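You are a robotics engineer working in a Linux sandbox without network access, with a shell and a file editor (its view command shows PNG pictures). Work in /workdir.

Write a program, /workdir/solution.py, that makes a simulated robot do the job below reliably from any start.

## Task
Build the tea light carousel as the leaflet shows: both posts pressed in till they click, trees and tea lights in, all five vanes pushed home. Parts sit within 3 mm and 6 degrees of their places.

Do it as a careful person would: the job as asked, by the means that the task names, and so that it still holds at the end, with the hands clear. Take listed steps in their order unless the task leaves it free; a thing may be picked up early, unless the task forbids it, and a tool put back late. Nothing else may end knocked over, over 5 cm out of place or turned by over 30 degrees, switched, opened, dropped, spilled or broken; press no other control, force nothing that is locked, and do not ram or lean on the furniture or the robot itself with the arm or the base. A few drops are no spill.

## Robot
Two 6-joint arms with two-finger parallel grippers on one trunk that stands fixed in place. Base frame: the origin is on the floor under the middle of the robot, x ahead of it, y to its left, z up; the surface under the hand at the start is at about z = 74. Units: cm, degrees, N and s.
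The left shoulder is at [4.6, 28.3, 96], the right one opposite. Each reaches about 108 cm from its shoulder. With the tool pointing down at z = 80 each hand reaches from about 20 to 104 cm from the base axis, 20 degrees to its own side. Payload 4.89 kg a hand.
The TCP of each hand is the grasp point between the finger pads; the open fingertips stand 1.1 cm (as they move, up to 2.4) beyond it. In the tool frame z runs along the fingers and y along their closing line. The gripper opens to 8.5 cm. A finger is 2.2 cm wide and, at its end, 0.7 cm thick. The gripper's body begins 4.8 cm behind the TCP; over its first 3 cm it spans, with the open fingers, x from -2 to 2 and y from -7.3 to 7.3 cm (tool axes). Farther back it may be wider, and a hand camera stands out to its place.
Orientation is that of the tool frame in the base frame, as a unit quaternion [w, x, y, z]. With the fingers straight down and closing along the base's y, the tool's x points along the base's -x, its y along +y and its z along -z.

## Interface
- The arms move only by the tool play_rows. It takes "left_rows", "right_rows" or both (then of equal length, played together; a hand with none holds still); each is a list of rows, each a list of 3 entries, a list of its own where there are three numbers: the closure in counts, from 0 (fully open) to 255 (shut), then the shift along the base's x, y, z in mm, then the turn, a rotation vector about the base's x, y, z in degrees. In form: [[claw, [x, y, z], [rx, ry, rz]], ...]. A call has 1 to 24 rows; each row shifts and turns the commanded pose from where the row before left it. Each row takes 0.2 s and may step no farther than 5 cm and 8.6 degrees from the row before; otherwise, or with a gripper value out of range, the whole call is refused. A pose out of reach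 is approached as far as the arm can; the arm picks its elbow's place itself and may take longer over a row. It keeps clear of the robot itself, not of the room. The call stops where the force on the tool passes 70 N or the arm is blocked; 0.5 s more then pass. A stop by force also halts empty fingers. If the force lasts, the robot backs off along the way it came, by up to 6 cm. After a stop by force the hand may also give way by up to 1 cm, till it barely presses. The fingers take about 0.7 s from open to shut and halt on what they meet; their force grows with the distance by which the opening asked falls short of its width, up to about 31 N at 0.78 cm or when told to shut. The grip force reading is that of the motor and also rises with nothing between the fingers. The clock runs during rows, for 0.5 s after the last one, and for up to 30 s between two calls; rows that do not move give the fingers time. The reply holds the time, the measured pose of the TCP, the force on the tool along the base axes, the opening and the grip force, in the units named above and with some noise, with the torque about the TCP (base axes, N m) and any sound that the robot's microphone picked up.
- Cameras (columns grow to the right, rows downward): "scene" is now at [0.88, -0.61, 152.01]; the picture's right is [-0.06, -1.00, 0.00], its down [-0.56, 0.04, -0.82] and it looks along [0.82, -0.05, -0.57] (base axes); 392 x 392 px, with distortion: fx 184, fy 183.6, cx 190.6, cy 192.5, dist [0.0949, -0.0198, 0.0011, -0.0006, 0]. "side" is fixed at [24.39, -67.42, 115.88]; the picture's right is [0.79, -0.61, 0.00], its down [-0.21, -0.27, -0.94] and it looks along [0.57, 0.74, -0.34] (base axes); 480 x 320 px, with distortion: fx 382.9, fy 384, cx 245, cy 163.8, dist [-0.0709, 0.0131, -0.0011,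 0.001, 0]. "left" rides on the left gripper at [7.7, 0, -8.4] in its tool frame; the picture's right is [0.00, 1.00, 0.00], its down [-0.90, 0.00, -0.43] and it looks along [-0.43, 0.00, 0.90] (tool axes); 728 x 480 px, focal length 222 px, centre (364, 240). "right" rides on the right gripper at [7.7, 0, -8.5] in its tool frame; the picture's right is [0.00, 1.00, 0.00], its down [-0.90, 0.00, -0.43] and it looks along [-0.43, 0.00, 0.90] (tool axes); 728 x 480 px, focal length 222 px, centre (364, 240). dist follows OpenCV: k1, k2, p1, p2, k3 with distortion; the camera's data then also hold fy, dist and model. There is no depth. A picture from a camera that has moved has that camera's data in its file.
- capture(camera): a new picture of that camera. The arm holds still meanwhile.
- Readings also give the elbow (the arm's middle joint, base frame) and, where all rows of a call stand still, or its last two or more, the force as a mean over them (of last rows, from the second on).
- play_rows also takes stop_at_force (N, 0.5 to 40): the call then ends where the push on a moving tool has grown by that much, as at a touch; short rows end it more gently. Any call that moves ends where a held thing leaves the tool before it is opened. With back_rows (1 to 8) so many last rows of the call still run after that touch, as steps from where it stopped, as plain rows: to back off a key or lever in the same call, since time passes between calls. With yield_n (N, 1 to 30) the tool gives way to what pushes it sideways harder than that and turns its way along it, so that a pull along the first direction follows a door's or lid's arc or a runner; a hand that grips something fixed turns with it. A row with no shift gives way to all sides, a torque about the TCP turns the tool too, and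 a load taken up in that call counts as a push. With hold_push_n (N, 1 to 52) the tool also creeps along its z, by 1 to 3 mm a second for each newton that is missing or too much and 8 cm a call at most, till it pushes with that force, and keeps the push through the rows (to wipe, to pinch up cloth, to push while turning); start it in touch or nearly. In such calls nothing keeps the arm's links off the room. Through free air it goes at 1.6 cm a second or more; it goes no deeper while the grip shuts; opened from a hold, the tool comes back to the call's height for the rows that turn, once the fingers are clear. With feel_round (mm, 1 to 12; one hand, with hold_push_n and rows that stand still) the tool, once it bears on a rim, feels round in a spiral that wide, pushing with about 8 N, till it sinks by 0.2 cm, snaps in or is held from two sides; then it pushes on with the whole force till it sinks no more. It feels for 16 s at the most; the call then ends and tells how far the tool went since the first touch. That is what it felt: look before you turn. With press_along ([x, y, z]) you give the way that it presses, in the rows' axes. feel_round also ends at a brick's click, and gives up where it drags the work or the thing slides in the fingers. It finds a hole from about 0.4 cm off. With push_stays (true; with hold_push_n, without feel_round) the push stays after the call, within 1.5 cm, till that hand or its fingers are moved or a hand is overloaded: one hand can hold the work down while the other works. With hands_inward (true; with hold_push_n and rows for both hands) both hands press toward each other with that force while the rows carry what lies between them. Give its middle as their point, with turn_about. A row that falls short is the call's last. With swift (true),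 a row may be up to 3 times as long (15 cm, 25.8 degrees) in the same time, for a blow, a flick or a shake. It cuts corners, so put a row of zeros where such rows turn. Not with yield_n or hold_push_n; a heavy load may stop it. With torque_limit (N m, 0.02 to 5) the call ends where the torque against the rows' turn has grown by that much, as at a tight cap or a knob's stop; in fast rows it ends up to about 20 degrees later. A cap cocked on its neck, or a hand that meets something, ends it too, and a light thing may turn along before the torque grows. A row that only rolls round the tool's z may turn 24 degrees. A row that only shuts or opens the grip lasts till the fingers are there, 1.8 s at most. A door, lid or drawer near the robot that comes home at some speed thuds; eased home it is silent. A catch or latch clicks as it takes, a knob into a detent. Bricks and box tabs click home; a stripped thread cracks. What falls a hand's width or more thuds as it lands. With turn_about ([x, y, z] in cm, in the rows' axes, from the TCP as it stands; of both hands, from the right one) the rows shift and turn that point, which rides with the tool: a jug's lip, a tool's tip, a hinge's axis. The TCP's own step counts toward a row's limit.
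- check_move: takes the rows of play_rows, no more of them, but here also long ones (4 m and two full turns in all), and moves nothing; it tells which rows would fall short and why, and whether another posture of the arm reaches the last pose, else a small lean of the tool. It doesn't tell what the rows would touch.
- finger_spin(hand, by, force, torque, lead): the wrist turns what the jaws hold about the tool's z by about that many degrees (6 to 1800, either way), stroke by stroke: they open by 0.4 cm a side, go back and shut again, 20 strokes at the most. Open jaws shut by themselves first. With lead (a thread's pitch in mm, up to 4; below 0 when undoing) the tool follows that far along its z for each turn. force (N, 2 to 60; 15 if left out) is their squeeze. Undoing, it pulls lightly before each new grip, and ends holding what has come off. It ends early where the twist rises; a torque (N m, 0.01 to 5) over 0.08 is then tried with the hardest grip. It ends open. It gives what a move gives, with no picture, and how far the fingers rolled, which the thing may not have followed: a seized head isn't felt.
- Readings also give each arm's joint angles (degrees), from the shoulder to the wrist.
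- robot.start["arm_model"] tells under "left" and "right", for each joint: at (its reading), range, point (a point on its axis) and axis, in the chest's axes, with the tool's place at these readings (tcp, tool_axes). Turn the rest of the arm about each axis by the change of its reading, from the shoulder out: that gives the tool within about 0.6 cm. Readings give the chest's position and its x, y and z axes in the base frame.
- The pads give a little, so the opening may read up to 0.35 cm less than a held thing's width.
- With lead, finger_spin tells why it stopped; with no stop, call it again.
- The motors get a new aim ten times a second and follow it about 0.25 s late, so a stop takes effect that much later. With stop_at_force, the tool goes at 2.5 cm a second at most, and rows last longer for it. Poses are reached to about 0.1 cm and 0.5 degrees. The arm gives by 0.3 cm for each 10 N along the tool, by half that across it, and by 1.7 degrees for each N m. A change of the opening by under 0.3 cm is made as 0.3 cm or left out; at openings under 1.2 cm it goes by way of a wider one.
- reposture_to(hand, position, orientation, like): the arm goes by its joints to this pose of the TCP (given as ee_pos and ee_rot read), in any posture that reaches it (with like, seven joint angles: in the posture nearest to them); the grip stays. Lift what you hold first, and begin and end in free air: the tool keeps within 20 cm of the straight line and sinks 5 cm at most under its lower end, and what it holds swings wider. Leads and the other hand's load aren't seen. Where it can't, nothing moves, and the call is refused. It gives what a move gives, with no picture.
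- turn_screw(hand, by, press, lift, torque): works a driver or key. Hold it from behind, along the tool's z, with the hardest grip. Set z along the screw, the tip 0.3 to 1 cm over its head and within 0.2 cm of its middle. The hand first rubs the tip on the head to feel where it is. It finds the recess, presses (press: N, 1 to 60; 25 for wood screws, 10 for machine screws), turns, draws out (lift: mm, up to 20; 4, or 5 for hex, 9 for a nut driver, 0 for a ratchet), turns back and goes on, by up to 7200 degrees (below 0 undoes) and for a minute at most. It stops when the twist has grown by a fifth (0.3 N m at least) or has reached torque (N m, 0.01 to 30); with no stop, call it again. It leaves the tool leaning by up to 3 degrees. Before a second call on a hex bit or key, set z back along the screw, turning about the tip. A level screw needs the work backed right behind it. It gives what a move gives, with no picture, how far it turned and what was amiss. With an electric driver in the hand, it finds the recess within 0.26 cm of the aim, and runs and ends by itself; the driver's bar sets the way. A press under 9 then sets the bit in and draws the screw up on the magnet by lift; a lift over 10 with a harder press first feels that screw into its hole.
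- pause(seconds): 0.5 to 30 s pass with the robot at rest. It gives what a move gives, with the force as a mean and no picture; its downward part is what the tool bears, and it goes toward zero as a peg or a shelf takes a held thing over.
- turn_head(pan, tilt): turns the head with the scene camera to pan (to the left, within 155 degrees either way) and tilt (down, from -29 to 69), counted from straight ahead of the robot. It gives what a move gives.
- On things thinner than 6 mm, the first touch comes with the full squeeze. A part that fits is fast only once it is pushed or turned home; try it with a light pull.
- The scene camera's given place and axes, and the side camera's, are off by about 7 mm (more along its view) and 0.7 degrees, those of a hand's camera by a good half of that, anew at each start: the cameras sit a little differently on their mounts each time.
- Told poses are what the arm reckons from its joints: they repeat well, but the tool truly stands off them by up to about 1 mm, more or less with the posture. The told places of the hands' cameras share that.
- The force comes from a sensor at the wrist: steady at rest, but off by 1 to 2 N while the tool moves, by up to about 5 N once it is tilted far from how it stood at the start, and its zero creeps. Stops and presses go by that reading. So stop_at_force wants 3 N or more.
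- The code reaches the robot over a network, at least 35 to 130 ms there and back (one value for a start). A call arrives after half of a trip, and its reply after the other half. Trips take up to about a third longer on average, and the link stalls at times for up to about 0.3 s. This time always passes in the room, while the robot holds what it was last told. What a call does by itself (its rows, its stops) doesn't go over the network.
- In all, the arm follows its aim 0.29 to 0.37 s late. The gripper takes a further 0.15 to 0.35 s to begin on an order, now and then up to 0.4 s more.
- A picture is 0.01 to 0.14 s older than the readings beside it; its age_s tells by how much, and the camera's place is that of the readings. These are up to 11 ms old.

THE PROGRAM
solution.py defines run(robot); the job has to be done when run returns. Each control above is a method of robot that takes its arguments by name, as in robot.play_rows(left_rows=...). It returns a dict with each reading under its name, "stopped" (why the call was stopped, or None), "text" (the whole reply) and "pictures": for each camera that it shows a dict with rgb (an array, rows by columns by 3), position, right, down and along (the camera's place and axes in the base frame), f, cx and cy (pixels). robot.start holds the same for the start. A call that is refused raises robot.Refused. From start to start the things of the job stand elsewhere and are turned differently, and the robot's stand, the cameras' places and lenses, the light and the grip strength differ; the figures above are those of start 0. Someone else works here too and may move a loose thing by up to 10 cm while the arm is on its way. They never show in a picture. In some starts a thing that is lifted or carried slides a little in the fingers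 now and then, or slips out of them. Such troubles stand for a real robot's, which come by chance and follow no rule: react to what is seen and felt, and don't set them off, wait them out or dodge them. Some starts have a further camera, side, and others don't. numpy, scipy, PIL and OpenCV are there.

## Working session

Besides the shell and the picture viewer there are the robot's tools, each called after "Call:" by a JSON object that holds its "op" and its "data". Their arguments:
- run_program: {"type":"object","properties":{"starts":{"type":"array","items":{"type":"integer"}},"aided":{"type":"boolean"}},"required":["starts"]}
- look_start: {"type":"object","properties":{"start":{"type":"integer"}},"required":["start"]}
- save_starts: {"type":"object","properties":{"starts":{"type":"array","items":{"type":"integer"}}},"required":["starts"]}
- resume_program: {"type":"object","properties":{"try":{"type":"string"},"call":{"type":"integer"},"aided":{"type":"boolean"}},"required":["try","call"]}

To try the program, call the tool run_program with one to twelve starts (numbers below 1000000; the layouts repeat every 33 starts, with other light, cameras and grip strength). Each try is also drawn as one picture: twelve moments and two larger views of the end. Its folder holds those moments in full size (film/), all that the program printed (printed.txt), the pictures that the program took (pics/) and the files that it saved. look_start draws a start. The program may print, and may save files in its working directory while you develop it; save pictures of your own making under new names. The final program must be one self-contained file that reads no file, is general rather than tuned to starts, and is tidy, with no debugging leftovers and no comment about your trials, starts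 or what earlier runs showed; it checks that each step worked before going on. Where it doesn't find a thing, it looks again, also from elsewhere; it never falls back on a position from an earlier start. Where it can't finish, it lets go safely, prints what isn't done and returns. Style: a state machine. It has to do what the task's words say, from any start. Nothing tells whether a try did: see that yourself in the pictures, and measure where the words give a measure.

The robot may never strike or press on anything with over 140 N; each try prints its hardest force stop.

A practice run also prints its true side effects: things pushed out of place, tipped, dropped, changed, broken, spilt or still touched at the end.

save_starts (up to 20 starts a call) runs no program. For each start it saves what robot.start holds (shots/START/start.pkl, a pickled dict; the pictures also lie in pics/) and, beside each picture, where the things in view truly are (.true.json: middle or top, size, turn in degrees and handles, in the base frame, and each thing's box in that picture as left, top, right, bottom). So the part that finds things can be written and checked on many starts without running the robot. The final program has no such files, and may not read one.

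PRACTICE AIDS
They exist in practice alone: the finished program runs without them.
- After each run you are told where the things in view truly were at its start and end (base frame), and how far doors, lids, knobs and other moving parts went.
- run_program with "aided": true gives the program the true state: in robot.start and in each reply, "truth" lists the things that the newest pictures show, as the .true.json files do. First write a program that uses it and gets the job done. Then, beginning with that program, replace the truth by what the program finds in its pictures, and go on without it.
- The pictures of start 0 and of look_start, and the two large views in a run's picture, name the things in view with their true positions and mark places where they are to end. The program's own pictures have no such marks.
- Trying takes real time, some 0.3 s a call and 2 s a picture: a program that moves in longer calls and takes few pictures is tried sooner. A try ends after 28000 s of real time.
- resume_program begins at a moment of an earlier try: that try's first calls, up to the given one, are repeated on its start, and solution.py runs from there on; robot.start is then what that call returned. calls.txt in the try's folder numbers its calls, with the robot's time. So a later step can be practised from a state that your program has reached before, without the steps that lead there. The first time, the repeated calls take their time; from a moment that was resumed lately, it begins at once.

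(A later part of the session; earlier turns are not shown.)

```bash
cd /workdir/src; cat > t_f1.py <<'E'
import re,sys,numpy as np
def nums(s): return np.array([float(x) for x in re.findall(r'-?\d+\.?\d*',s)])
L=open('/workdir/runs/%03d_start%s/log.txt'%(int(sys.argv[1]),sys.argv[2])).read().split('\n')
for want in sys.argv[3:]:
    i=next(k for k,l in enumerate(L) if l.startswith('#%s INSERT'%want)); m=re.match(r'\s+target \[(.*?)\] way \[(.*?)\]',L[i-1]); tg,way=nums(m[1]),nums(m[2]); side=np.cross([0,0,1],way); up=np.cross(way,side)
    out=[];f0=None
    for l in L[i+1:]:
        m=re.match(r'\s+#\d+ [lr] \d+ \[(.*?)\] \[(.*?)\]',l)
        if not m:
            if l.startswith('#') and 'TURN' not in l: break
            out.append('|'); continue
        p,f=nums(m[1])-tg,nums(m[2]); f0=f if f0 is None else f0; f=f-f0
        out.append('d%.2f z%.2f F(%.1f %.1f %.1f)'%(-p@way,p@up,f@way,f@side,f@up))
    print(want,'; '.join(out))
E
python3 t_f1.py 51 28 782 794 820 840 569;  python3 t_f1.py 51 19 444 751 687; python3 t_f1.py 51 29 573 588; python3 t_f1.py 51 25 460 475
```

```text
782 d-0.27 z0.05 F(0.0 0.0 0.0); d-0.11 z0.08 F(-0.2 -0.1 0.1); d0.03 z0.09 F(0.3 -0.5 -0.2); d0.13 z0.09 F(1.8 -0.5 -0.3); d0.12 z0.01 F(2.3 -0.4 -0.1); d0.12 z0.01 F(1.6 -0.4 -0.2); d0.09 z-0.08 F(1.5 -0.3 0.1); d0.14 z-0.13 F(3.0 0.1 0.6); d0.11 z-0.21 F(2.2 -0.1 0.6); d-0.92 z-0.20 F(-0.9 -0.0 -0.2); |
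794 d-0.33 z0.44 F(0.0 0.0 0.0); d-0.16 z0.44 F(-0.2 0.4 -0.3); d-0.02 z0.43 F(0.2 -0.2 -0.7); d0.07 z0.46 F(1.7 -0.5 -0.5); d0.08 z0.47 F(2.5 -0.5 -0.5); d0.11 z0.32 F(2.6 -0.5 0.1); d0.11 z0.31 F(2.7 -0.5 0.1); d0.10 z0.27 F(2.8 -0.6 0.5); d0.08 z0.22 F(2.9 -0.2 0.8); d0.09 z0.19 F(3.1 -0.3 0.7); d0.11 z0.12 F(3.5 0.1 1.3); d0.11 z0.11 F(3.5 0.1 1.2); d0.20 z-0.06 F(0.0 0.1 0.0); d0.32 z-0.07 F(-0.2 0.2 -0.2); d0.41 z-0.05 F(-0.1 0.3 -0.1); d0.52 z-0.08 F(1.5 0.6 1.1); d0.51 z-0.07 F(0.8 0.4 0.6); d0.57 z-0.11 F(2.8 0.5 1.9); d0.58 z-0.11 F(2.8 0.5 2.0); d0.60 z-0.12 F(3.1 -0.2 2.3); d-0.72 z-0.14 F(-5.1 0.6 3.3); d-0.89 z-0.23 F(-5.0 0.4 4.3); |
820 d-0.25 z0.54 F(0.0 0.0 0.0); d-0.18 z0.54 F(0.3 0.1 0.1); d0.00 z0.56 F(0.3 0.2 0.1); d0.11 z0.57 F(1.5 0.4 0.1); d0.14 z0.47 F(2.2 0.3 0.8); d0.13 z0.39 F(2.7 0.8 1.6); d0.14 z0.38 F(2.6 0.7 1.4); d0.11 z0.29 F(2.0 0.5 1.4); d0.16 z0.23 F(2.5 0.1 1.2); d0.16 z0.22 F(2.4 0.2 1.2); d0.13 z0.14 F(2.6 0.2 1.3); d0.16 z0.07 F(2.9 0.2 1.3); d0.14 z-0.03 F(2.4 0.2 1.3); d0.15 z-0.03 F(2.2 0.2 1.1); d0.14 z-0.10 F(2.7 0.0 1.4); d0.17 z-0.19 F(2.4 -0.6 1.3); d0.19 z-0.25 F(2.7 -0.7 1.4); d-1.00 z-0.24 F(-0.5 0.2 0.2); |
840 d-0.26 z0.51 F(0.0 0.0 0.0); d-0.12 z0.53 F(0.1 0.0 -0.0); d-0.01 z0.54 F(0.3 0.3 -0.3); d0.14 z0.54 F(0.5 0.6 0.0); d0.25 z0.51 F(2.4 0.5 0.9); d0.26 z0.50 F(2.6 0.7 1.0); d0.25 z0.41 F(2.6 0.7 0.9); d0.26 z0.36 F(3.1 0.3 1.2); d0.27 z0.34 F(2.9 0.7 1.2); d0.27 z0.31 F(2.9 0.3 1.2); d0.30 z0.20 F(2.5 0.3 1.2); d0.26 z0.11 F(2.0 0.3 1.3); d0.30 z0.05 F(3.2 0.5 1.7); d0.31 z0.05 F(3.2 0.5 1.6); d0.36 z-0.09 F(-0.4 0.2 0.3); d0.46 z-0.06 F(-0.4 0.1 0.4); d0.56 z-0.07 F(0.0 0.1 0.4); d0.68 z-0.14 F(0.2 0.2 0.4); d0.81 z-0.13 F(0.6 0.1 0.4); d0.88 z-0.10 F(0.6 0.2 0.4); d1.05 z-0.08 F(0.4 0.2 0.3); d1.17 z-0.07 F(0.5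 0.2 0.4); d1.22 z-0.10 F(1.4 -0.4 1.6); |; d2.15 z-0.37 F(-0.3 -0.3 0.4); d2.22 z-0.35 F(0.0 -0.4 0.2); d2.27 z-0.36 F(0.1 -0.2 0.3); d2.41 z-0.34 F(0.7 0.0 0.2); d2.45 z-0.32 F(1.2 0.8 0.3); d2.18 z-0.37 F(-0.4 -0.2 0.3)
569 d-0.23 z0.49 F(0.0 0.0 0.0); d-0.13 z0.47 F(-0.5 -0.0 -0.2); d0.05 z0.50 F(1.9 -0.2 0.5); d0.02 z0.40 F(1.3 0.0 0.6); d0.04 z0.34 F(1.5 -0.1 0.8); d0.04 z0.33 F(2.1 -0.2 1.3); d0.04 z0.23 F(-0.6 -0.2 0.3); d0.16 z0.23 F(-0.7 -0.0 -0.1); d0.32 z0.24 F(-0.8 0.1 0.1); d0.45 z0.24 F(-0.8 0.2 0.3); d0.55 z0.24 F(-0.5 0.3 0.0); d0.67 z0.25 F(-0.2 0.3 -0.4); d0.75 z0.24 F(-0.5 0.2 -0.1); d0.94 z0.23 F(-0.4 0.0 0.2); d1.04 z0.24 F(-0.7 0.1 0.1); d1.13 z0.22 F(-0.7 0.1 0.0); d1.24 z0.21 F(-0.2 0.0 0.2); d1.33 z0.24 F(1.6 -0.3 0.7); |; d3.79 z0.09 F(-1.6 0.4 0.6); d3.84 z0.14 F(-1.5 0.3 0.8); d3.92 z0.09 F(-1.0 0.3 1.3); d3.99 z0.13 F(-0.5 -0.6 1.3); d3.83 z0.14 F(-1.5 0.3 0.4)
444 d-0.24 z0.84 F(0.0 0.0 0.0); d-0.12 z0.85 F(-0.2 0.5 0.5); d0.04 z0.87 F(-0.8 0.6 0.2); d0.18 z0.87 F(-0.2 0.6 0.2); d0.30 z0.89 F(1.7 0.1 0.6); d0.31 z0.85 F(2.9 -0.2 1.1); d0.26 z0.79 F(1.9 0.1 1.2); d0.33 z0.68 F(1.5 0.7 1.3); d0.33 z0.68 F(1.2 0.7 1.2); d0.31 z0.58 F(-0.7 0.2 0.4); d0.46 z0.59 F(-0.1 -0.2 0.6); d0.55 z0.58 F(-0.2 0.2 0.7); d0.68 z0.57 F(-0.0 0.2 0.2); d0.77 z0.56 F(-0.2 0.4 0.2); d0.91 z0.58 F(-0.4 -0.2 -0.1); d0.94 z0.59 F(0.3 -0.7 -0.0); d1.11 z0.60 F(2.5 -0.6 0.6); |; d5.45 z0.23 F(0.6 -0.0 2.3); d6.51 z0.15 F(0.8 0.2 3.0); d6.51 z0.16 F(0.8 -1.1 3.5); d6.62 z0.15 F(0.9 -2.3 3.1); d6.49 z0.19 F(-0.5 1.5 1.0)
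751 d-0.33 z0.84 F(0.0 0.0 0.0); d-0.19 z0.87 F(0.6 -0.0 -0.3); d-0.05 z0.88 F(-0.0 -0.2 -0.5); d0.14 z0.88 F(-0.1 -0.1 -0.5); d0.25 z0.91 F(0.4 0.1 -0.1); d0.37 z0.95 F(1.6 -0.2 0.1); d0.39 z0.85 F(2.7 -0.3 0.7); d0.36 z0.76 F(2.1 0.1 0.8); d0.36 z0.76 F(1.9 0.1 0.7); d0.37 z0.65 F(1.0 0.4 0.2); d0.44 z0.68 F(2.7 -0.1 0.2); d0.46 z0.63 F(3.0 -0.1 0.5); d0.46 z0.62 F(2.9 -0.1 0.5); d0.50 z0.55 F(3.2 0.4 0.7); d0.45 z0.46 F(3.0 0.5 1.2); d0.56 z0.41 F(0.6 -0.1 0.7); d0.63 z0.42 F(0.7 -0.2 0.2); d0.73 z0.40 F(2.0 0.1 1.2); d0.73 z0.40 F(2.1 0.2 1.3); d0.75 z0.37 F(2.8 -0.3 1.8); d0.74 z0.26 F(3.3 -0.3 2.7); d0.73 z0.23 F(3.5 -0.2 2.4); d0.72 z0.22 F(4.5 0.3 3.7); d0.72 z0.21 F(4.2 -0.2 3.6); d0.73 z0.15 F(4.4 -0.5 4.2); d0.74 z0.13 F(4.4 -0.7 3.9); |; d0.73 z0.06 F(5.0 -0.2 4.4); |; d0.72 z-0.04 F(4.6 -0.5 3.8); d-0.79 z-0.27 F(-0.9 -0.2 -0.4); |
687 d-0.33 z0.46 F(0.0 0.0 0.0); d-0.10 z0.46 F(-0.4 -0.3 0.2); d-0.01 z0.45 F(-0.1 0.0 0.1); d0.13 z0.46 F(-0.0 0.3 -0.1); d0.26 z0.48 F(1.9 0.3 0.2); d0.24 z0.38 F(1.9 0.4 -0.1); d0.24 z0.38 F(1.6 0.3 -0.3); d0.26 z0.29 F(2.3 0.2 0.8); d0.26 z0.28 F(2.3 0.3 0.8); d0.24 z0.18 F(1.3 0.1 0.6); d0.29 z0.13 F(2.2 0.2 0.5); d0.24 z0.03 F(1.9 0.2 1.1); d0.24 z0.03 F(1.8 0.2 1.0); d0.29 z-0.06 F(2.6 0.3 0.8); d0.30 z-0.15 F(2.1 0.8 0.6); d0.31 z-0.16 F(2.6 0.9 0.5); d0.28 z-0.26 F(1.7 0.8 0.6); d-0.88 z-0.27 F(-0.9 0.6 0.5); |
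573 d-0.25 z0.02 F(0.0 0.0 0.0); d-0.12 z0.03 F(-0.4 -0.1 0.4); d-0.01 z0.04 F(0.0 0.0 0.6); d0.11 z0.05 F(-0.4 -0.2 0.7); d0.34 z0.04 F(-0.2 0.2 0.9); d0.38 z0.05 F(0.9 -0.2 1.0); d0.55 z0.03 F(2.6 -0.4 1.1); d0.56 z0.02 F(2.5 -0.5 1.1); d0.48 z-0.07 F(3.2 -0.3 1.5); d0.52 z-0.11 F(3.1 0.1 2.0); d0.49 z-0.16 F(3.0 -0.2 2.0); d0.49 z-0.25 F(2.7 -0.6 1.8); d-0.83 z-0.22 F(-1.2 -0.1 -0.0); |
588 d-0.30 z0.45 F(0.0 0.0 0.0); d-0.16 z0.46 F(-0.2 0.3 -0.2); d-0.07 z0.47 F(-0.7 0.2 0.3); d0.13 z0.46 F(0.4 -0.1 0.7); d0.22 z0.44 F(2.0 -0.1 0.6); d0.22 z0.44 F(2.0 -0.3 0.3); d0.23 z0.32 F(2.6 0.0 1.4); d0.18 z0.25 F(2.2 0.4 1.4); d0.18 z0.24 F(2.0 0.5 1.3); d0.20 z0.16 F(2.0 0.3 1.4); d0.23 z0.12 F(2.9 0.8 1.9); d0.19 z0.03 F(2.1 1.0 2.0); d0.23 z-0.03 F(3.5 1.1 2.2); d0.22 z-0.09 F(3.3 0.5 2.0); d0.22 z-0.10 F(3.2 0.4 1.9); d0.28 z-0.26 F(0.0 0.2 0.8); d0.44 z-0.24 F(-0.3 -0.1 0.6); d0.49 z-0.23 F(-0.2 -0.2 0.7); d0.65 z-0.19 F(-0.4 0.1 1.0); d0.72 z-0.19 F(-0.4 0.2 0.9); d0.82 z-0.25 F(1.0 0.5 1.7); d0.98 z-0.19 F(0.7 0.4 1.0); d1.02 z-0.23 F(1.9 0.1 1.8); d1.05 z-0.26 F(1.9 0.3 2.0); |; d5.16 z-0.21 F(-0.4 0.5 2.7); d6.50 z-0.11 F(0.5 -0.2 2.1); d6.60 z-0.12 F(0.6 0.0 2.5); d6.63 z-0.12 F(0.3 -0.1 3.1); d6.66 z-0.09 F(0.3 0.3 2.9); d6.68 z-0.08 F(0.3 -0.9 3.0); d6.68 z-0.08 F(0.2 -0.9 3.0); d6.72 z-0.06 F(0.9 -3.2 3.3); d6.61 z-0.08 F(0.3 0.3 2.1)
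460 d-0.28 z0.00 F(0.0 0.0 0.0); d-0.14 z0.01 F(0.5 0.2 -0.2); d0.07 z0.01 F(0.2 0.3 -0.1); d0.19 z-0.01 F(0.2 -0.0 -0.1); d0.31 z0.01 F(0.3 0.1 -0.1); d0.44 z0.01 F(0.6 0.1 0.0); d0.58 z0.01 F(2.6 -0.3 0.3); d0.58 z0.01 F(2.5 -0.3 0.3); d0.55 z-0.09 F(2.6 -0.0 0.7); d0.54 z-0.17 F(2.8 0.1 0.7); d0.55 z-0.18 F(2.9 0.1 0.5); d0.55 z-0.21 F(2.8 -0.0 0.7); d-0.91 z-0.34 F(-0.2 -0.1 -0.2); |
475 d-0.24 z0.42 F(0.0 0.0 0.0); d-0.14 z0.39 F(0.2 0.1 -0.2); d0.06 z0.40 F(-0.1 0.2 -0.5); d0.16 z0.38 F(-0.1 0.3 -0.4); d0.28 z0.37 F(0.4 -0.2 -0.0); d0.43 z0.43 F(2.2 -0.6 0.5); d0.43 z0.41 F(2.4 -0.6 0.6); d0.43 z0.31 F(1.9 -0.2 0.7); d0.55 z0.12 F(1.4 -0.1 0.6); d0.50 z0.22 F(-0.0 0.2 0.2); d0.58 z0.21 F(0.3 0.1 -0.3); d0.73 z0.20 F(0.2 -0.3 -0.1); d0.86 z0.22 F(0.3 -0.2 -0.2); d0.93 z0.20 F(0.2 0.1 -0.3); d1.07 z0.21 F(0.5 0.2 -0.3); d1.16 z0.21 F(0.4 -0.0 -0.5); d1.30 z0.20 F(0.6 0.0 -0.4); d1.40 z0.18 F(0.5 -0.0 -0.2); d1.53 z0.18 F(0.4 0.0 0.2); d1.64 z0.19 F(0.3 0.2 -0.0); d1.72 z0.18 F(0.9 -0.3 -0.1); d1.80 z0.19 F(2.4 -0.1 0.1); |; d5.26 z0.19 F(0.9 0.2 1.5); d7.01 z0.14 F(1.1 -0.3 1.0); d7.02 z0.12 F(1.1 -0.6 1.4); d7.05 z0.16 F(0.7 -1.8 1.1); d6.97 z0.13 F(1.0 -0.0 0.8)
```

```bash
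cd /workdir/src; (python3 t_sw.py 47 7 8 12 13 14 15; python3 t_sw.py 48 16 17 18 19 20 21) | sed -e 's/ v .*| first/ first/' | awk '/START/{print; next} {c=$6; sub("d","",c); if (c+0<1.0) print}' | cut -c1-120; grep -n "5\.9" g_plan.py
```

```text
START 7
  #399 first z0.02 s-0.04 contact d0.41 | at 5/7 z0.05 s-0.09 d0.41 -> ALIG
  #599 first z0.10 s-0.07 contact d0.37 | at 5/7 z0.13 s-0.08 d0.37 -> ALIG
  #608 first z0.22 s-0.14 contact d0.29 | at 4/6 z0.18 s-0.14 d0.29 -> ALIG
  #616 first z0.07 s-0.03 contact d0.28 | at 4/6 z0.07 s-0.08 d0.28 -> ALIG
  #624 first z0.29 s-0.16 contact d0.21 | at 4/6 z0.18 s-0.19 d0.21 -> ALIG
  #632 first z0.34 s-0.21 contact d0.24 | at 4/6 z0.34 s-0.18 d0.24 -> ALIG
  #640 first z-0.06 s0.03 contact d0.15 | at 3/5 z-0.06 s-0.00 d0.15 -> ALIG
  #647 first z0.35 s-0.20 contact d0.24 | at 4/6 z0.35 s-0.22 d0.24 -> ALIG
START 8
START 12
  #553 first z0.06 s-0.08 contact d0.26 | at 4/6 z0.07 s0.02 d0.26 -> ALIG
  #607 first z0.11 s-0.11 contact d0.26 | at 4/6 z0.10 s-0.08 d0.26 -> ALIG
START 13
  #558 first z0.03 s-0.10 contact d0.51 | at 6/8 z0.02 s-0.07 d0.51 -> ALIG
  #611 first z0.09 s-0.13 contact d0.56 | at 6/8 z0.08 s-0.15 d0.56 -> ALIG
  #621 first z0.18 s-0.18 contact d0.28 | at 4/6 z0.19 s-0.16 d0.28 -> ALIG
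  #629 first z0.04 s-0.09 contact d0.15 | at 4/6 z0.01 s-0.10 d0.22 -> ALIG
  #637 first z0.23 s-0.26 contact d0.18 | at 3/5 z0.24 s-0.28 d0.18 -> ALIG
  #686 first z0.22 s-0.12 contact d0.39 | at 5/7 z0.30 s-0.14 d0.39 -> ALIG
  #695 first z0.29 s-0.16 contact d0.25 | at 4/6 z0.31 s-0.18 d0.25 -> ALIG
  #703 first z0.17 s-0.15 contact d0.19 | at 3/5 z0.19 s-0.13 d0.19 -> ALIG
  #710 first z0.37 s-0.24 contact d0.11 | at 3/5 z0.35 s-0.21 d0.11 -> ALIG
  #717 first z0.41 s-0.25 contact d0.12 | at 3/5 z0.37 s-0.22 d0.12 -> ALIG
  #724 first z0.05 s-0.05 contact d0.14 | at 3/5 z0.05 s-0.06 d0.14 -> ALIG
  #731 first z0.45 s-0.32 contact d0.16 | at 3/5 z0.48 s-0.33 d0.16 -> ALIG
  #738 first z0.29 s-0.05 contact d0.14 | at 3/5 z0.34 s-0.06 d0.14 -> ALIG
  #745 first z0.09 s-0.28 contact d0.14 | at 3/5 z0.10 s-0.35 d0.14 -> ALIG
  #752 first z0.39 s-0.11 contact d0.16 | at 3/5 z0.42 s-0.13 d0.16 -> ALIG
  #759 first z0.21 s-0.34 contact d0.17 | at 3/5 z0.23 s-0.34 d0.17 -> ALIG
START 14
  #466 first z0.05 s-0.03 contact d0.55 | at 6/8 z0.09 s-0.03 d0.55 -> ALIG
  #476 first z0.07 s-0.04 contact d0.50 | at 6/8 z0.10 s-0.10 d0.50 -> ALIG
  #486 first z-0.03 s-0.06 contact d0.49 | at 6/8 z-0.00 s-0.05 d0.49 -> ALIG
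  #589 first z0.17 s-0.09 contact d0.28 | at 4/6 z0.19 s-0.12 d0.28 -> ALIG
  #597 first z0.26 s-0.15 contact d0.24 | at 4/6 z0.29 s-0.17 d0.24 -> ALIG
  #605 first z0.11 s-0.05 contact d0.24 | at 4/6 z0.12 s-0.05 d0.24 -> ALIG
  #613 first z0.34 s-0.15 contact d0.22 | at 4/6 z0.35 s-0.14 d0.22 -> ALIG
  #621 first z0.41 s-0.21 contact d0.23 | at 4/6 z0.37 s-0.18 d0.23 -> ALIG
  #629 first z-0.01 s-0.02 contact d0.22 | at 4/6 z0.01 s0.01 d0.22 -> ALIG
  #637 first z0.47 s-0.29 contact d0.13 | at 3/5 z0.47 s-0.21 d0.13 -> ALIG
  #644 first z0.30 s0.01 contact d0.26 | at 4/6 z0.32 s0.03 d0.26 -> ALIG
  #652 first z0.10 s-0.25 contact d0.23 | at 4/6 z0.14 s-0.26 d0.23 -> ALIG
  #660 first z0.29 s0.04 contact d0.23 | at 4/6 z0.34 s-0.01 d0.23 -> ALIG
  #668 first z0.21 s-0.23 contact d0.23 | at 4/6 z0.24 s-0.30 d0.23 -> ALIG
  #676 first z0.24 s0.13 contact d0.26 | at 4/6 z0.17 s0.10 d0.26 -> ALIG
  #684 first z0.06 s-0.17 contact d0.23 | at 4/6 z0.06 s-0.22 d0.23 -> ALIG
  #692 first z0.44 s-0.02 contact d0.17 | at 3/5 z0.45 s-0.04 d0.17 -> ALIG
  #699 first z0.24 s-0.30 contact d0.19 | at 4/6 z0.27 s-0.34 d0.24 -> ALIG
  #707 first z0.19 s0.11 contact d0.14 | at 4/6 z0.13 s0.12 d0.21 -> ALIG
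  #715 first z-0.05 s-0.18 contact d0.26 | at 4/6 z-0.03 s-0.16 d0.26 -> RECO
  #749 first z0.14 s-0.11 contact d0.20 | at 3/5 z0.15 s-0.14 d0.20 -> ALIG
START 15
  #539 first z0.07 s-0.03 contact d0.55 | at 6/8 z0.13 s-0.11 d0.55 -> ALIG
START 16
  #429 first z0.05 s-0.12 contact d0.71 | at 7/16 z0.01 s-0.13 d1.81 -> TURN
  #479 first z0.03 s-0.07 contact d0.53 | at 19/22 z0.77 s-0.08 d0.64 -> ALIG
  #503 first z-0.08 s-0.06 contact d0.28 | at 18/20 z0.64 s-0.08 d0.37 -> ALIG
  #525 first z0.00 s0.12 contact d0.16 | at 18/20 z0.82 s0.17 d0.39 -> ALIG
START 17
  #558 first z0.08 s-0.14 contact d0.31 | at 19/21 z0.85 s-0.11 d0.43 -> ALIG
  #581 first z-0.04 s-0.07 contact d0.25 | at 20/29 z0.66 s-0.06 d1.56 -> TURN
START 18
START 19
  #425 first z0.08 s-0.03 contact d0.45 | at 18/23 z0.69 s-0.12 d1.18 -> TURN
  #477 first z0.08 s-0.06 contact d0.30 | at 19/21 z0.79 s-0.06 d0.50 -> ALIG
  #500 first z-0.10 s0.00 contact d0.20 | at 17/19 z0.61 s-0.05 d0.27 -> ALIG
  #521 first z0.06 s0.07 contact d0.43 | at 20/22 z0.77 s0.04 d0.59 -> ALIG
  #573 first z-0.01 s0.03 contact d0.17 | at 19/21 z0.87 s0.04 d0.43 -> ALIG
  #596 first z-0.14 s-0.08 contact d0.10 | at 17/19 z0.65 s-0.02 d0.27 -> ALIG
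  #647 first z-0.03 s-0.12 contact d0.19 | at 16/37 z0.50 s-0.15 d2.35 -> TURN
START 20
  #462 first z0.01 s-0.04 contact d0.43 | at 16/22 z0.56 s-0.03 d1.07 -> TURN
START 21
  #628 first z0.14 s-0.02 contact d0.44 | at 19/21 z0.80 s-0.09 d0.50 -> ALIG
  #651 first z-0.06 s-0.01 contact d0.23 | at 18/20 z0.68 s-0.03 d0.32 -> ALIG
  #673 first z-0.02 s0.14 contact d0.19 | at 18/20 z0.77 s0.10 d0.35 -> ALIG
  #723 first z0.08 s-0.04 contact d0.24 | at 9/18 z0.19 s-0.05 d1.54 -> TURN
  #773 first z0.03 s-0.05 contact d0.28 | at 14/20 z0.44 s-0.07 d1.22 -> TURN
26:    return pitch, (5.9, 0, PAD_HALF * abs(np.sin(np.radians(pitch))) - depth), cost
```

```bash
cd /workdir/src; wc -l *.py | tail -40; cat mk.sh
```

```text
     9 t_l1.py
    10 t_l2.py
    18 t_lay.py
    11 t_level.py
    23 t_nudge.py
    18 t_out.py
    15 t_pf.py
    63 t_plan.py
    13 t_push.py
    15 t_rad.py
     7 t_reach.py
    18 t_route.py
    22 t_route2.py
    13 t_short.py
    12 t_shove.py
     8 t_sup.py
    21 t_survey.py
    28 t_sw.py
    15 t_tilt.py
     5 t_v2.py
    15 t_v3.py
    19 t_v4.py
     9 t_v5.py
     7 t_vane.py
    14 t_vane2.py
     7 t_x.py
    28 x10.py
    19 x2.py
    29 x3.py
    27 x4.py
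    33 x5.py
    10 x6.py
    15 x7.py
    33 x8.py
    16 x9.py
    42 x_lib.py
    50 x_lib2.py
   133 x_lib3.py
    93 z_debug.py
  4045 total
cd /workdir/src; cat {a_head,b_shapes,c_view,d_find,e_room,f_arm,g_plan,h_job}.py > ../solution.py
if [ "$1" != final ]; then cat z_debug.py >> ../solution.py; [ -n "$1" ] && sed -i "s/^RESUME = None/RESUME = ('$1', $2)/" ../solution.py; fi
python3 -m py_compile ../solution.py && wc -l ../solution.py
```

```bash
cd /workdir/src; sed -n 1,420p h_job.py
```

```text
# --------------------------------------------------------------------------- the job

MAX_SETBACKS = 10          # in a row, without a further part going home
MAX_PUSHES = 7             # on one vane
OVERVIEWS = ((55, 32, 106), (62, 20, 112), (50, 42, 112))
SURVEY_SPOTS = ((-18, 38), (-2, 33), (-2, 17), (-18, 20), (-18, 3), (-2, 2))
SURVEY_SHIFTS = ((0, 0, 30), (5, 6, 27), (-5, -4, 27))
SEARCH_ORDER = ("turntable", "bridge", "hub", "vane", "tree", "light", "post", "spindle")
PLAY = {"base": ((0.4, 0.4, 0.1), 0.03, 3.0), "turntable": (0.1, 0.5, 10.0),
        "spindle": (0.02, 0.3, 0.1), "hub": ((0.35, 0.35, 0.1), 3.0, 10.0)}
SLIPS = [frame(turn([0, angle, 0]), (x, 0, z)) for angle in (0, -10, 10) for x in (0, -0.6, 0.6) for z in (0, -0.6, 0.6)]
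PEG_NUDGES = 0.13 * np.array(sorted(((i + j / 2, 0.87 * j) for i in range(-5, 6) for j in range(-2, 3)),
                                    key=lambda nudge: np.hypot(nudge[0] / 2.3 - 0.03, nudge[1]))[:23])
TAB_NUDGES = np.array([(0.05, -0.02), (0.45, 0.0), (0.5, -0.14), (0.5, 0.14), (0.85, 0.0), (0.6, -0.28), (0.6, 0.28)])    # up and aside
DELICATE = ("light", "vane")                  # parts that bear only a very light push
SHORTFALLS = {"tree": 0.35, "post": 0.45}     # a part that stops farther than this from its seat has missed it; else 0.3
LEAD_IN = 0.25             # the gap from which a part is felt into its seat
SLOT_BEARING = -58.0       # where the next slot is turned to
HANDY_BEARING = -90.0      # the middle of the right arm's range round the hub
LAST_BEARINGS = (-18.0, -90.0, -162.0)    # where the leaflet shows vanes


class State(Enum):
    FIND_BOARD = auto()    # take a first look over the table
    SURVEY = auto()        # take pictures of the whole board
    IDENTIFY = auto()      # find the base and the loose parts in them
    CALIBRATE = auto()     # find out how the cameras sit on the hands
    CHOOSE = auto()        # settle on the next part, its seat, the arm and the grasp
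    AIM = auto()           # measure where the seat is
    FIND = auto()          # measure where the part is
    SHOVE = auto()         # slide a part that cannot be gripped into the open
    PICK = auto()          # grip the part and lift it
    TRANSPORT = auto()     # take it to just before its seat
    ALIGN = auto()         # line it up by a picture of both
    INSERT = auto()        # feel it into the seat
    PRESS = auto()         # press a post in till it clicks
    TURN_HUB = auto()      # turn the hub by the held vane, and push that home
    RELEASE = auto()       # let go and draw back
    PRESS_ON_TOP = auto()  # press a post that the grip could not
    CHECK = auto()         # see whether the part sits in its place
    PUSH_HOME = auto()     # push in a vane that the fitting of later ones has jolted
    GAUGE = auto()         # measure how far the vanes stand out of their slots
    INSPECT = auto()       # see whether all parts still do
    AFTER_DROP = auto()    # draw the empty fingers back from a part that has slipped out
    RECOVER = auto()       # get ready for a fresh look after a setback
    FINISH = auto()        # let go, get the hands out of the way and report
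    DONE = auto()


class Job:
    """The state machine; each state is the method of its name, which gives the next state."""

    def __init__(self, robot):
        self.robot, self.room = robot, Room()
        self.arms = [Arm(robot, hand, self.room) for hand in HANDS]
        self.seats = leaflet()
        self.base, self.hub = self.seats[0], self.seats[-1].bearer
        self.part = self.seat = self.plan = self.spin = self.aimed = None
        self.views = []
        self.calibrated = False
        self.setbacks = self.misses = self.record = 0

    def run(self, state=State.FIND_BOARD):
        while state is not State.DONE:
            state = self.step(state)

    def step(self, state):
        try:
            return getattr(self, state.name.lower())()
        except (Setback, self.robot.Refused) as setback:
            print(f"{state.name}: {setback}")
            self.setbacks += 1
            if isinstance(setback, Dropped):
                self.arm.held = None
            if self.setbacks > MAX_SETBACKS + 2:
                return State.DONE if state is State.FINISH else State.FINISH
            return State.AFTER_DROP if isinstance(setback, Dropped) else State.RECOVER

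    # ----------------------------------------------------------------------- helpers

    def use(self, arm):
        """Makes arm the working one, with the other out of its way."""
        if arm is not self.arm:
            self.arm.park()
            self.arm = arm

    def loose(self, kind=None):
        built = self.base.load()
        return [part for part in self.room.parts if part not in built and kind in (None, part.kind)]

    def can_grip(self, part):
        return bool(cheapest(Plan(arm, part) for arm in self.arms))

    def forget(self, part):
        self.room.parts = self.room.others(part)

    def refit(self, seat, parts, views, prior, spins=(0,), sigmas=WIDE):
        """Fits some parts as one with a seat's part, whose load moves along; gives the share of their edges that are seen."""
        pose = seat.part.pose
        shape = Group([Thing(part.kind, inverse(pose) @ part.pose) for part in parts])
        pose, support = best_fit(shape, [pose @ yawed(angle) for angle in spins], views, prior, sigmas, self.room.others(*parts))
        if support > RECOGNISED:
            seat.move(pose)
        return support

    def locate(self, seat, views):
        """Measures where a part that bears others is; tells whether it was seen."""
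        spins = range(-36, 36, 12) if seat.kind == "hub" else (0,)
        seen = self.refit(seat, seat.body(), views, leeway(*PLAY[seat.kind]), spins) > RECOGNISED
        if seen and seat.kind == "hub" and 1 < len(seat.body()) <= len(seat.borne):
            self.refit(seat, [seat.part], views, leeway(0.15, 1.5, 0.7), sigmas=WIDE[2:])
        return seen

    def locate_bearer(self, seat, views):
        """Measures the base and what bears a seat, unless that is the spindle, hidden under the hub."""
        seen = self.locate(self.base, views)
        if seat.bearer is self.base or (seat.kind == "hub" and seat.part):
            return seen
        return self.locate(seat.bearer, views)

    def look_at(self, part, farther=0.0):
        slant = 55.0 if part.kind in ("post", "spindle", "hub") else 38.0
        return self.arm.look(part.middle[None], 12.5 + 0.9 * np.linalg.norm(part.half) + farther, skip=[part], slant=slant)

    def weigh_up_grip(self, view):
        """Measures how the held part sits between the pads: as it was gripped, unless the picture clearly says otherwise."""
        arm = self.arm
        pads = backed(view.tool, 0.7 - fingertip(arm.width))
        in_pads = inverse(pads) @ view.tool @ arm.as_gripped
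        shape, others = Group([Thing(self.part.kind, in_pads)]), self.room.others(self.part)
        pose, support = fit(shape, pads, [view], leeway((0.04, 0.02, 0.03), (0.3, 0.25), 0.3, pads), FINE, others)
        for shift, tip, starts, margin in ((0.12, 3.0, SLIPS[:1], 0.05), (0.25, 8.0, SLIPS, 0.12)):
            if support < CERTAIN + 0.05 or (self.misses and len(starts) == 1):
                prior = leeway((shift, 0.02, shift), (tip / 8, tip), tip / 8, pads)
                slipped, backing = max((fit(shape, pads, [view], prior, WIDE[1:], others, pads @ slip) for slip in starts), key=lambda result: result[1])
                if backing > max(support + margin, RECOGNISED):
                    pose, support = slipped, backing
                    arm.as_gripped = inverse(view.tool) @ pose @ in_pads
        arm.in_hand = inverse(view.tool) @ pose @ in_pads if support > 0.3 else arm.as_gripped
        self.part.pose = view.tool @ arm.in_hand

    def tool_at(self, gap):
        """The tool's pose that puts the held part that far before its seat."""
        return self.seat.drawn(gap) @ self.spin @ inverse(self.arm.in_hand)

    def shortfall(self):
        """How far the held part still is from its seat."""
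        arm, seat = self.arm, self.seat
        self.part.pose, goal = arm.pose @ arm.in_hand, seat.goal
        if seat.kind == "tree" and seat.bearer:    # the turntable tips under the push
            turntable = seat.bearer.part
            tip = np.concatenate([0.015 * UP, unit(np.cross(UP, (goal - turntable.pose)[:3, 3]))])
            tipped = [nudged(turntable.pose, angle * tip) for angle in (0, 4, 8)]
            pose, support = best_fit(turntable.shape, tipped, [arm.picture()], leeway(0.07, 2.0), WIDE[2:], self.room.others(turntable))
            goal = (pose if support > 0.55 else tipped[-1]) @ seat.place
        return seat.way_out @ (self.part.pose - goal)[:3, 3]

    def feel_for_slot(self, beyond):
        """Pushes the held vane lightly against the hub, and slides its tab down till it sinks into the slot."""
        arm, rest = self.arm, self.arm.force
        arm.probe(beyond, 0.15, rest)
        for _ in np.arange(-0.25, TAB_NUDGES[self.misses, 0], 0.06):
            if self.shortfall() > 0.3:
                beyond = shifted(beyond, -0.06 * UP)
                arm.play([shifted(arm.aim, -0.06 * UP)], still=2)
                arm.probe(beyond, 0.12, rest)

    def let_go(self):
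        """Opens the fingers a little and draws them back."""
        arm = self.arm
        arm.held = None
        arm.relax()
        arm.grip(max(arm.width, HOLDS[self.part.kind].width) + SLACK)
        arm.slide(backed(arm.aim, APPROACH))

    def pushes_on(self, seat):
        """Each arm's best push on the outer end of a post or a vane."""
        end = (VANE_LENGTH + 3, 0, 0) if seat.kind == "vane" else (POST_LENGTH + 3) * UP
        return [Push(arm, seat.part, carry(seat.part.pose, end), -3 * seat.way_out, seat.kind == "vane") for arm in self.arms]

    def get_ready(self, pushes):
        """Takes the shut fingers to the start of the easiest of some pushes, and gives that."""
        for push in sorted(pushes, key=lambda push: push.cost + (push.arm is not self.arm)):
            if np.isfinite(push.cost):
                self.use(push.arm)
                self.arm.grip(0)
                if self.arm.travel(push.tool):
                    return push
        raise Setback(f"the {pushes[0].part.kind} cannot be reached for a push")

    def sits_home(self, seat, views):
        """Looks for a seat's part near its place. Gives whether it is there, and its pose unless it was not seen."""
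        part, others = seat.part, self.room.others(seat.part)
        play = leeway((0.1, 0.1, 0.005), 0.05) if seat.kind == "light" else leeway(0.06, 1.5)
        pose, support = fit(part.shape, seat.rest, views, play, WIDE[2:], others)
        if not seat.home or support < 0.5:
            elsewhere, backing = settle(part.kind, part.pose, views, others)
            if backing > support + 0.07:
                pose, support = elsewhere, backing
        return support > RECOGNISED and seat.holds(pose), pose if support > RECOGNISED else None

    def verify(self, seat):
        """Takes a close look at a seat's part, and tells whether it is home. If not, it is noted as loose or lost."""
        part = seat.part
        for farther in (0.0, 5.0):
            views = self.look_at(part, farther)
            self.locate_bearer(seat, views)
            home, pose = self.sits_home(seat, views)
            if home:
                seat.home, part.pose = True, seat.rest if seat.tight else pose
                return True
        seat.home = False
        if pose is None:
            self.forget(part)
        else:
            part.pose = pose
        if pose is None or seat.kind != "vane" or seat.misfit(pose)[0] > SLOT_DEPTH:
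            seat.vacate()
        return False

    def gauge_vanes(self):
        """Looks at the hub from above, and notes which of the fitted vanes stand out of their slots."""
        hub, others = self.hub.part, self.room.others
        views = self.arm.look(hub.middle[None], 21.0, skip=self.hub.load(), slant=30.0)
        supports = {seat: 0.0 for seat in self.hub.borne if seat.part}
        for seat in supports:
            seat.part.pose = seat.rest
        self.locate(self.base, views)
        if not self.locate(self.hub, views) and not self.verify(self.hub):
            return
        for _ in range(2):
            for seat in supports:
                guesses = [shifted(seat.rest, out * seat.way_out) for out in (0.0, 0.5, 1.0)]
                prior = leeway((0.3, 0.1, 0.1), (2.0, 1.5), 1.0, seat.rest)
                seat.part.pose, supports[seat] = best_fit(seat.part.shape, guesses, views, prior, WIDE[2:], others(seat.part))
            hub.pose = fit(hub.shape, hub.pose, views, leeway(0.15, 0.05), WIDE[2:], others(hub))[0]
        for seat, support in supports.items():
            seat.home = support > 0.55 and seat.standout < min(0.13 + 0.03 * seat.pushes, 0.22)
        for seat, support in supports.items():
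            if support <= 0.55:
                self.verify(seat)

    # ----------------------------------------------------------------------- finding things

    def find_board(self):
        self.views = []
        for arm in self.arms:
            arm.park()
        for arm in self.arms:
            self.use(arm)
            places = np.roll(OVERVIEWS, -self.setbacks, 0) * [1, arm.side, 1]
            views = arm.picture_from([frame(tool_turn(0, 10), place) for place in places])
            arm.eye.balance(views)
            self.views += views
        if not self.room.find_board(self.views):
            raise Setback("the board was not found")
        return State.SURVEY

    def survey(self):
        self.views = []
        dx, dy, height = SURVEY_SHIFTS[self.setbacks % len(SURVEY_SHIFTS)]
        for arm in sorted(self.arms, key=lambda arm: arm is not self.arm):
            self.use(arm)
            arm.set_fingers(FULL_WIDTH)
            R, views = tool_turn(-10 * arm.side, 15), []
            for x, y in SURVEY_SPOTS:
                pose = frame(R, carry(self.room.board.pose, (x + dx, (y + dy) * arm.side, height)) - R @ MOUNT[:3, 3])
                views += arm.picture_from([shifted(pose, (-back, 0, up)) for back in (0, 4, 9, 15) for up in (0, 4, 8)])
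            arm.eye.balance(views)
            self.views += views
        return State.IDENTIFY

    def identify(self):
        room, views = self.room, self.views
        votes = room.votes_round_board(views, 19.0, 46.0)
        if not self.calibrated:
            room.map_clutter(views)
            self.base.part = Thing("base", self.spot_base(votes))
            room.parts = [self.base.part]
            for kind in ("tree", "post"):
                room.identify(kind, 2, votes, views)
            return State.CALIBRATE
        self.follow_base(votes)
        for part in self.loose():
            self.forget(part)
            if room.settle(part, nearest(views, part.middle)) > CERTAIN and room.could_hold(part):
                room.parts.append(part)
        missing = []
        for kind in SEARCH_ORDER:
            count = sum(seat.kind == kind and not seat.part for seat in self.seats) - len(self.loose(kind))
            if count and kind == "spindle":
                for view in views:
                    view.overlook(room.board, [part for part in room.parts if part.kind in ("bridge", "vane")])
                votes = room.votes_round_board(views, 19.0, 46.0)
            if count and len(room.identify(kind, count, votes, views)) < count:
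                missing.append(kind)
        for seat in self.seats:
            if not seat.part and seat.bearer.part and seat.kind != "post":
                seat.part = next((part for part in self.loose(seat.kind) if seat.holds(part.pose)), None)
                seat.home = bool(seat.part)
        if missing and self.setbacks < 2:
            raise Setback("not found: " + ", ".join(missing))
        return State.CHOOSE

    def spot_base(self, votes):
        """The base's rough pose: the one among the places of its colours that shows the most of its edges."""
        fits = [fit(SHAPES["base"], pose, nearest(self.views, pose[:3, 3]), leeway(0.7, 0.03, 4.0), WIDE)
                for pose in islice(votes.search("base"), 3)]
        pose, support = max(fits, key=lambda result: result[1], default=(None, 0.0))
        if support < 0.15:
            raise Setback("the base was not found")
        return frame(pose[:3, :3], (*pose[:2, 3], self.room.mat + BASE_RISE))

    def follow_base(self, votes):
        """Makes sure where the base is, also if it has been moved."""
        before = self.base.part.pose
        if self.locate(self.base, nearest(self.views, before[:3, 3])):
            return
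        for pose in islice(votes.search("base"), 5):
            turned = wrap(heading(pose[:3, 0]) - heading(before[:3, 0]), 180)
            self.base.move(frame(turn([0, 0, turned]) @ before[:3, :3], (*pose[:2, 3], before[2, 3])))
            if self.locate(self.base, nearest(self.views, pose[:3, 3])):
                return
        self.base.move(before)
        raise Setback("the base was not found")

    def calibrate(self):
        base, heights = self.base.part, []
        for arm in sorted(self.arms, key=lambda arm: arm is not self.arm):
            self.use(arm)
            views = arm.look(carry(base.pose, [UP / 2]), 18.0, count=5, skip=[base], slant=30.0, rolling=True)
            arm.eye.mount = MOUNT.copy()
            if len(views) < 4 or fit_mount(arm.eye, [base], views) < RECOGNISED:
                arm.eye.mount = MOUNT.copy()
                raise Setback("the base did not show as it should")
            heights.append(base.pose[2, 3])
        self.room.table = np.mean(heights) - BASE_RISE - MAT_RISE
        self.room.find_board(self.views)
        self.room.map_clutter(self.views)
        self.room.parts = [base]
        self.calibrated = self.base.home = True
        return State.IDENTIFY

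    # ----------------------------------------------------------------------- planning

    def choose(self):
        seats = [seat for seat in self.seats if not seat.home]
        if not seats:
            return State.INSPECT
        seat, proud = seats[0], [seat for seat in seats if seat.part]
        if seat.kind == "vane":
            seat = max(proud, key=lambda seat: seat.standout) if proud else min(seats, key=lambda seat: abs(wrap(seat.bearing - HANDY_BEARING)))
        if self.setbacks >= MAX_SETBACKS or seat.pushes >= MAX_PUSHES:
            return State.FINISH
        if seat.part:
            self.seat = seat
            seat.pushes += 1
            if seat.pushes % 4 and cheapest(self.pushes_on(seat)):
                return State.PUSH_HOME
            self.plan = cheapest(Plan(arm, seat.part, seat) for arm in self.arms)
        else:
            self.plan = self.plan_for([seat] if seat.kind == "vane" else [other for other in seats if other.kind == seat.kind])
        if not self.plan and seat.kind == "vane" and abs(wrap(SLOT_BEARING - seat.bearing)) > 20:
            self.plan = self.plan_to_turn(seat)
        if not self.plan:
            self.part = next((part for part in self.loose(seat.kind) if not self.can_grip(part)), None)
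            if not self.part:
                raise Setback(f"there is no way to fit a {seat.kind}")
            self.use(min(self.arms, key=lambda arm: np.linalg.norm(arm.kinematics.shoulder - self.part.middle)))
            return State.FIND
        self.use(self.plan.arm)
        self.part, self.seat, self.misses = self.plan.part, self.plan.seat, 0
        return State.AIM if self.seat.bearer else State.FIND

    def plan_for(self, seats):
        """Pairs the loose parts with some like seats and gives a plan for the hardest pair that has one."""
        parts = self.loose(seats[0].kind)
        if not parts:
            raise Setback(f"no {seats[0].kind} was found")
        plans = [[cheapest(Plan(arm, part, seat) for arm in self.arms) for seat in seats] for part in parts]
        costs = np.array([[plan.cost if plan else 1e3 for plan in row] for row in plans])
        for i, j in sorted(zip(*linear_sum_assignment(costs)), key=lambda pair: -costs[pair]):
            plan = plans[i][j] or self.plan_a_detour(parts[i], seats)
            if plan:
                return plan
        return None

    def plan_a_detour(self, part, seats):
        """A plan that puts a part down where it can be gripped in a way that suits one of the seats."""
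        if all(np.isinf(delivery_strain(arm, part, HOLDS[part.kind].poses, seat)).all() for arm in self.arms for seat in seats):
            return None
        pose = part.pose
        for place in resting_places(self.room, part):
            first = cheapest(Plan(arm, part, place) for arm in self.arms)
            if first:
                part.pose = place.goal
                second = cheapest(Plan(arm, part, seat) for arm in self.arms for seat in seats)
                part.pose = pose
                if second:
                    return first
        return None

    def plan_to_turn(self, wanted):
        """A plan to grip the fitted vane that can bring the wanted slot farthest toward the arm."""
        sense = np.sign(wrap(SLOT_BEARING - wanted.bearing))
        fitted = sorted((seat for seat in wanted.bearer.borne if seat.part), key=lambda seat: sense * wrap(seat.bearing - HANDY_BEARING))
        return next(filter(None, (cheapest([Plan(self.arms[1], seat.part, seat)]) for seat in fitted)), None)

    # ----------------------------------------------------------------------- fitting one part

    def aim(self):
        seat = self.seat
        spots = [seat.drawn(seat.depth)[:3, 3]]
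        if seat.kind == "bridge":
            spots = carry(seat.drawn(seat.depth), [(-POST_SPAN, 0, 0), (POST_SPAN, 0, 0)])
        views = self.arm.look(np.array(spots), 17.0, skip=seat.bearer.body(), slant=55.0 if seat.kind in ("hub", "vane") else 38.0)
```

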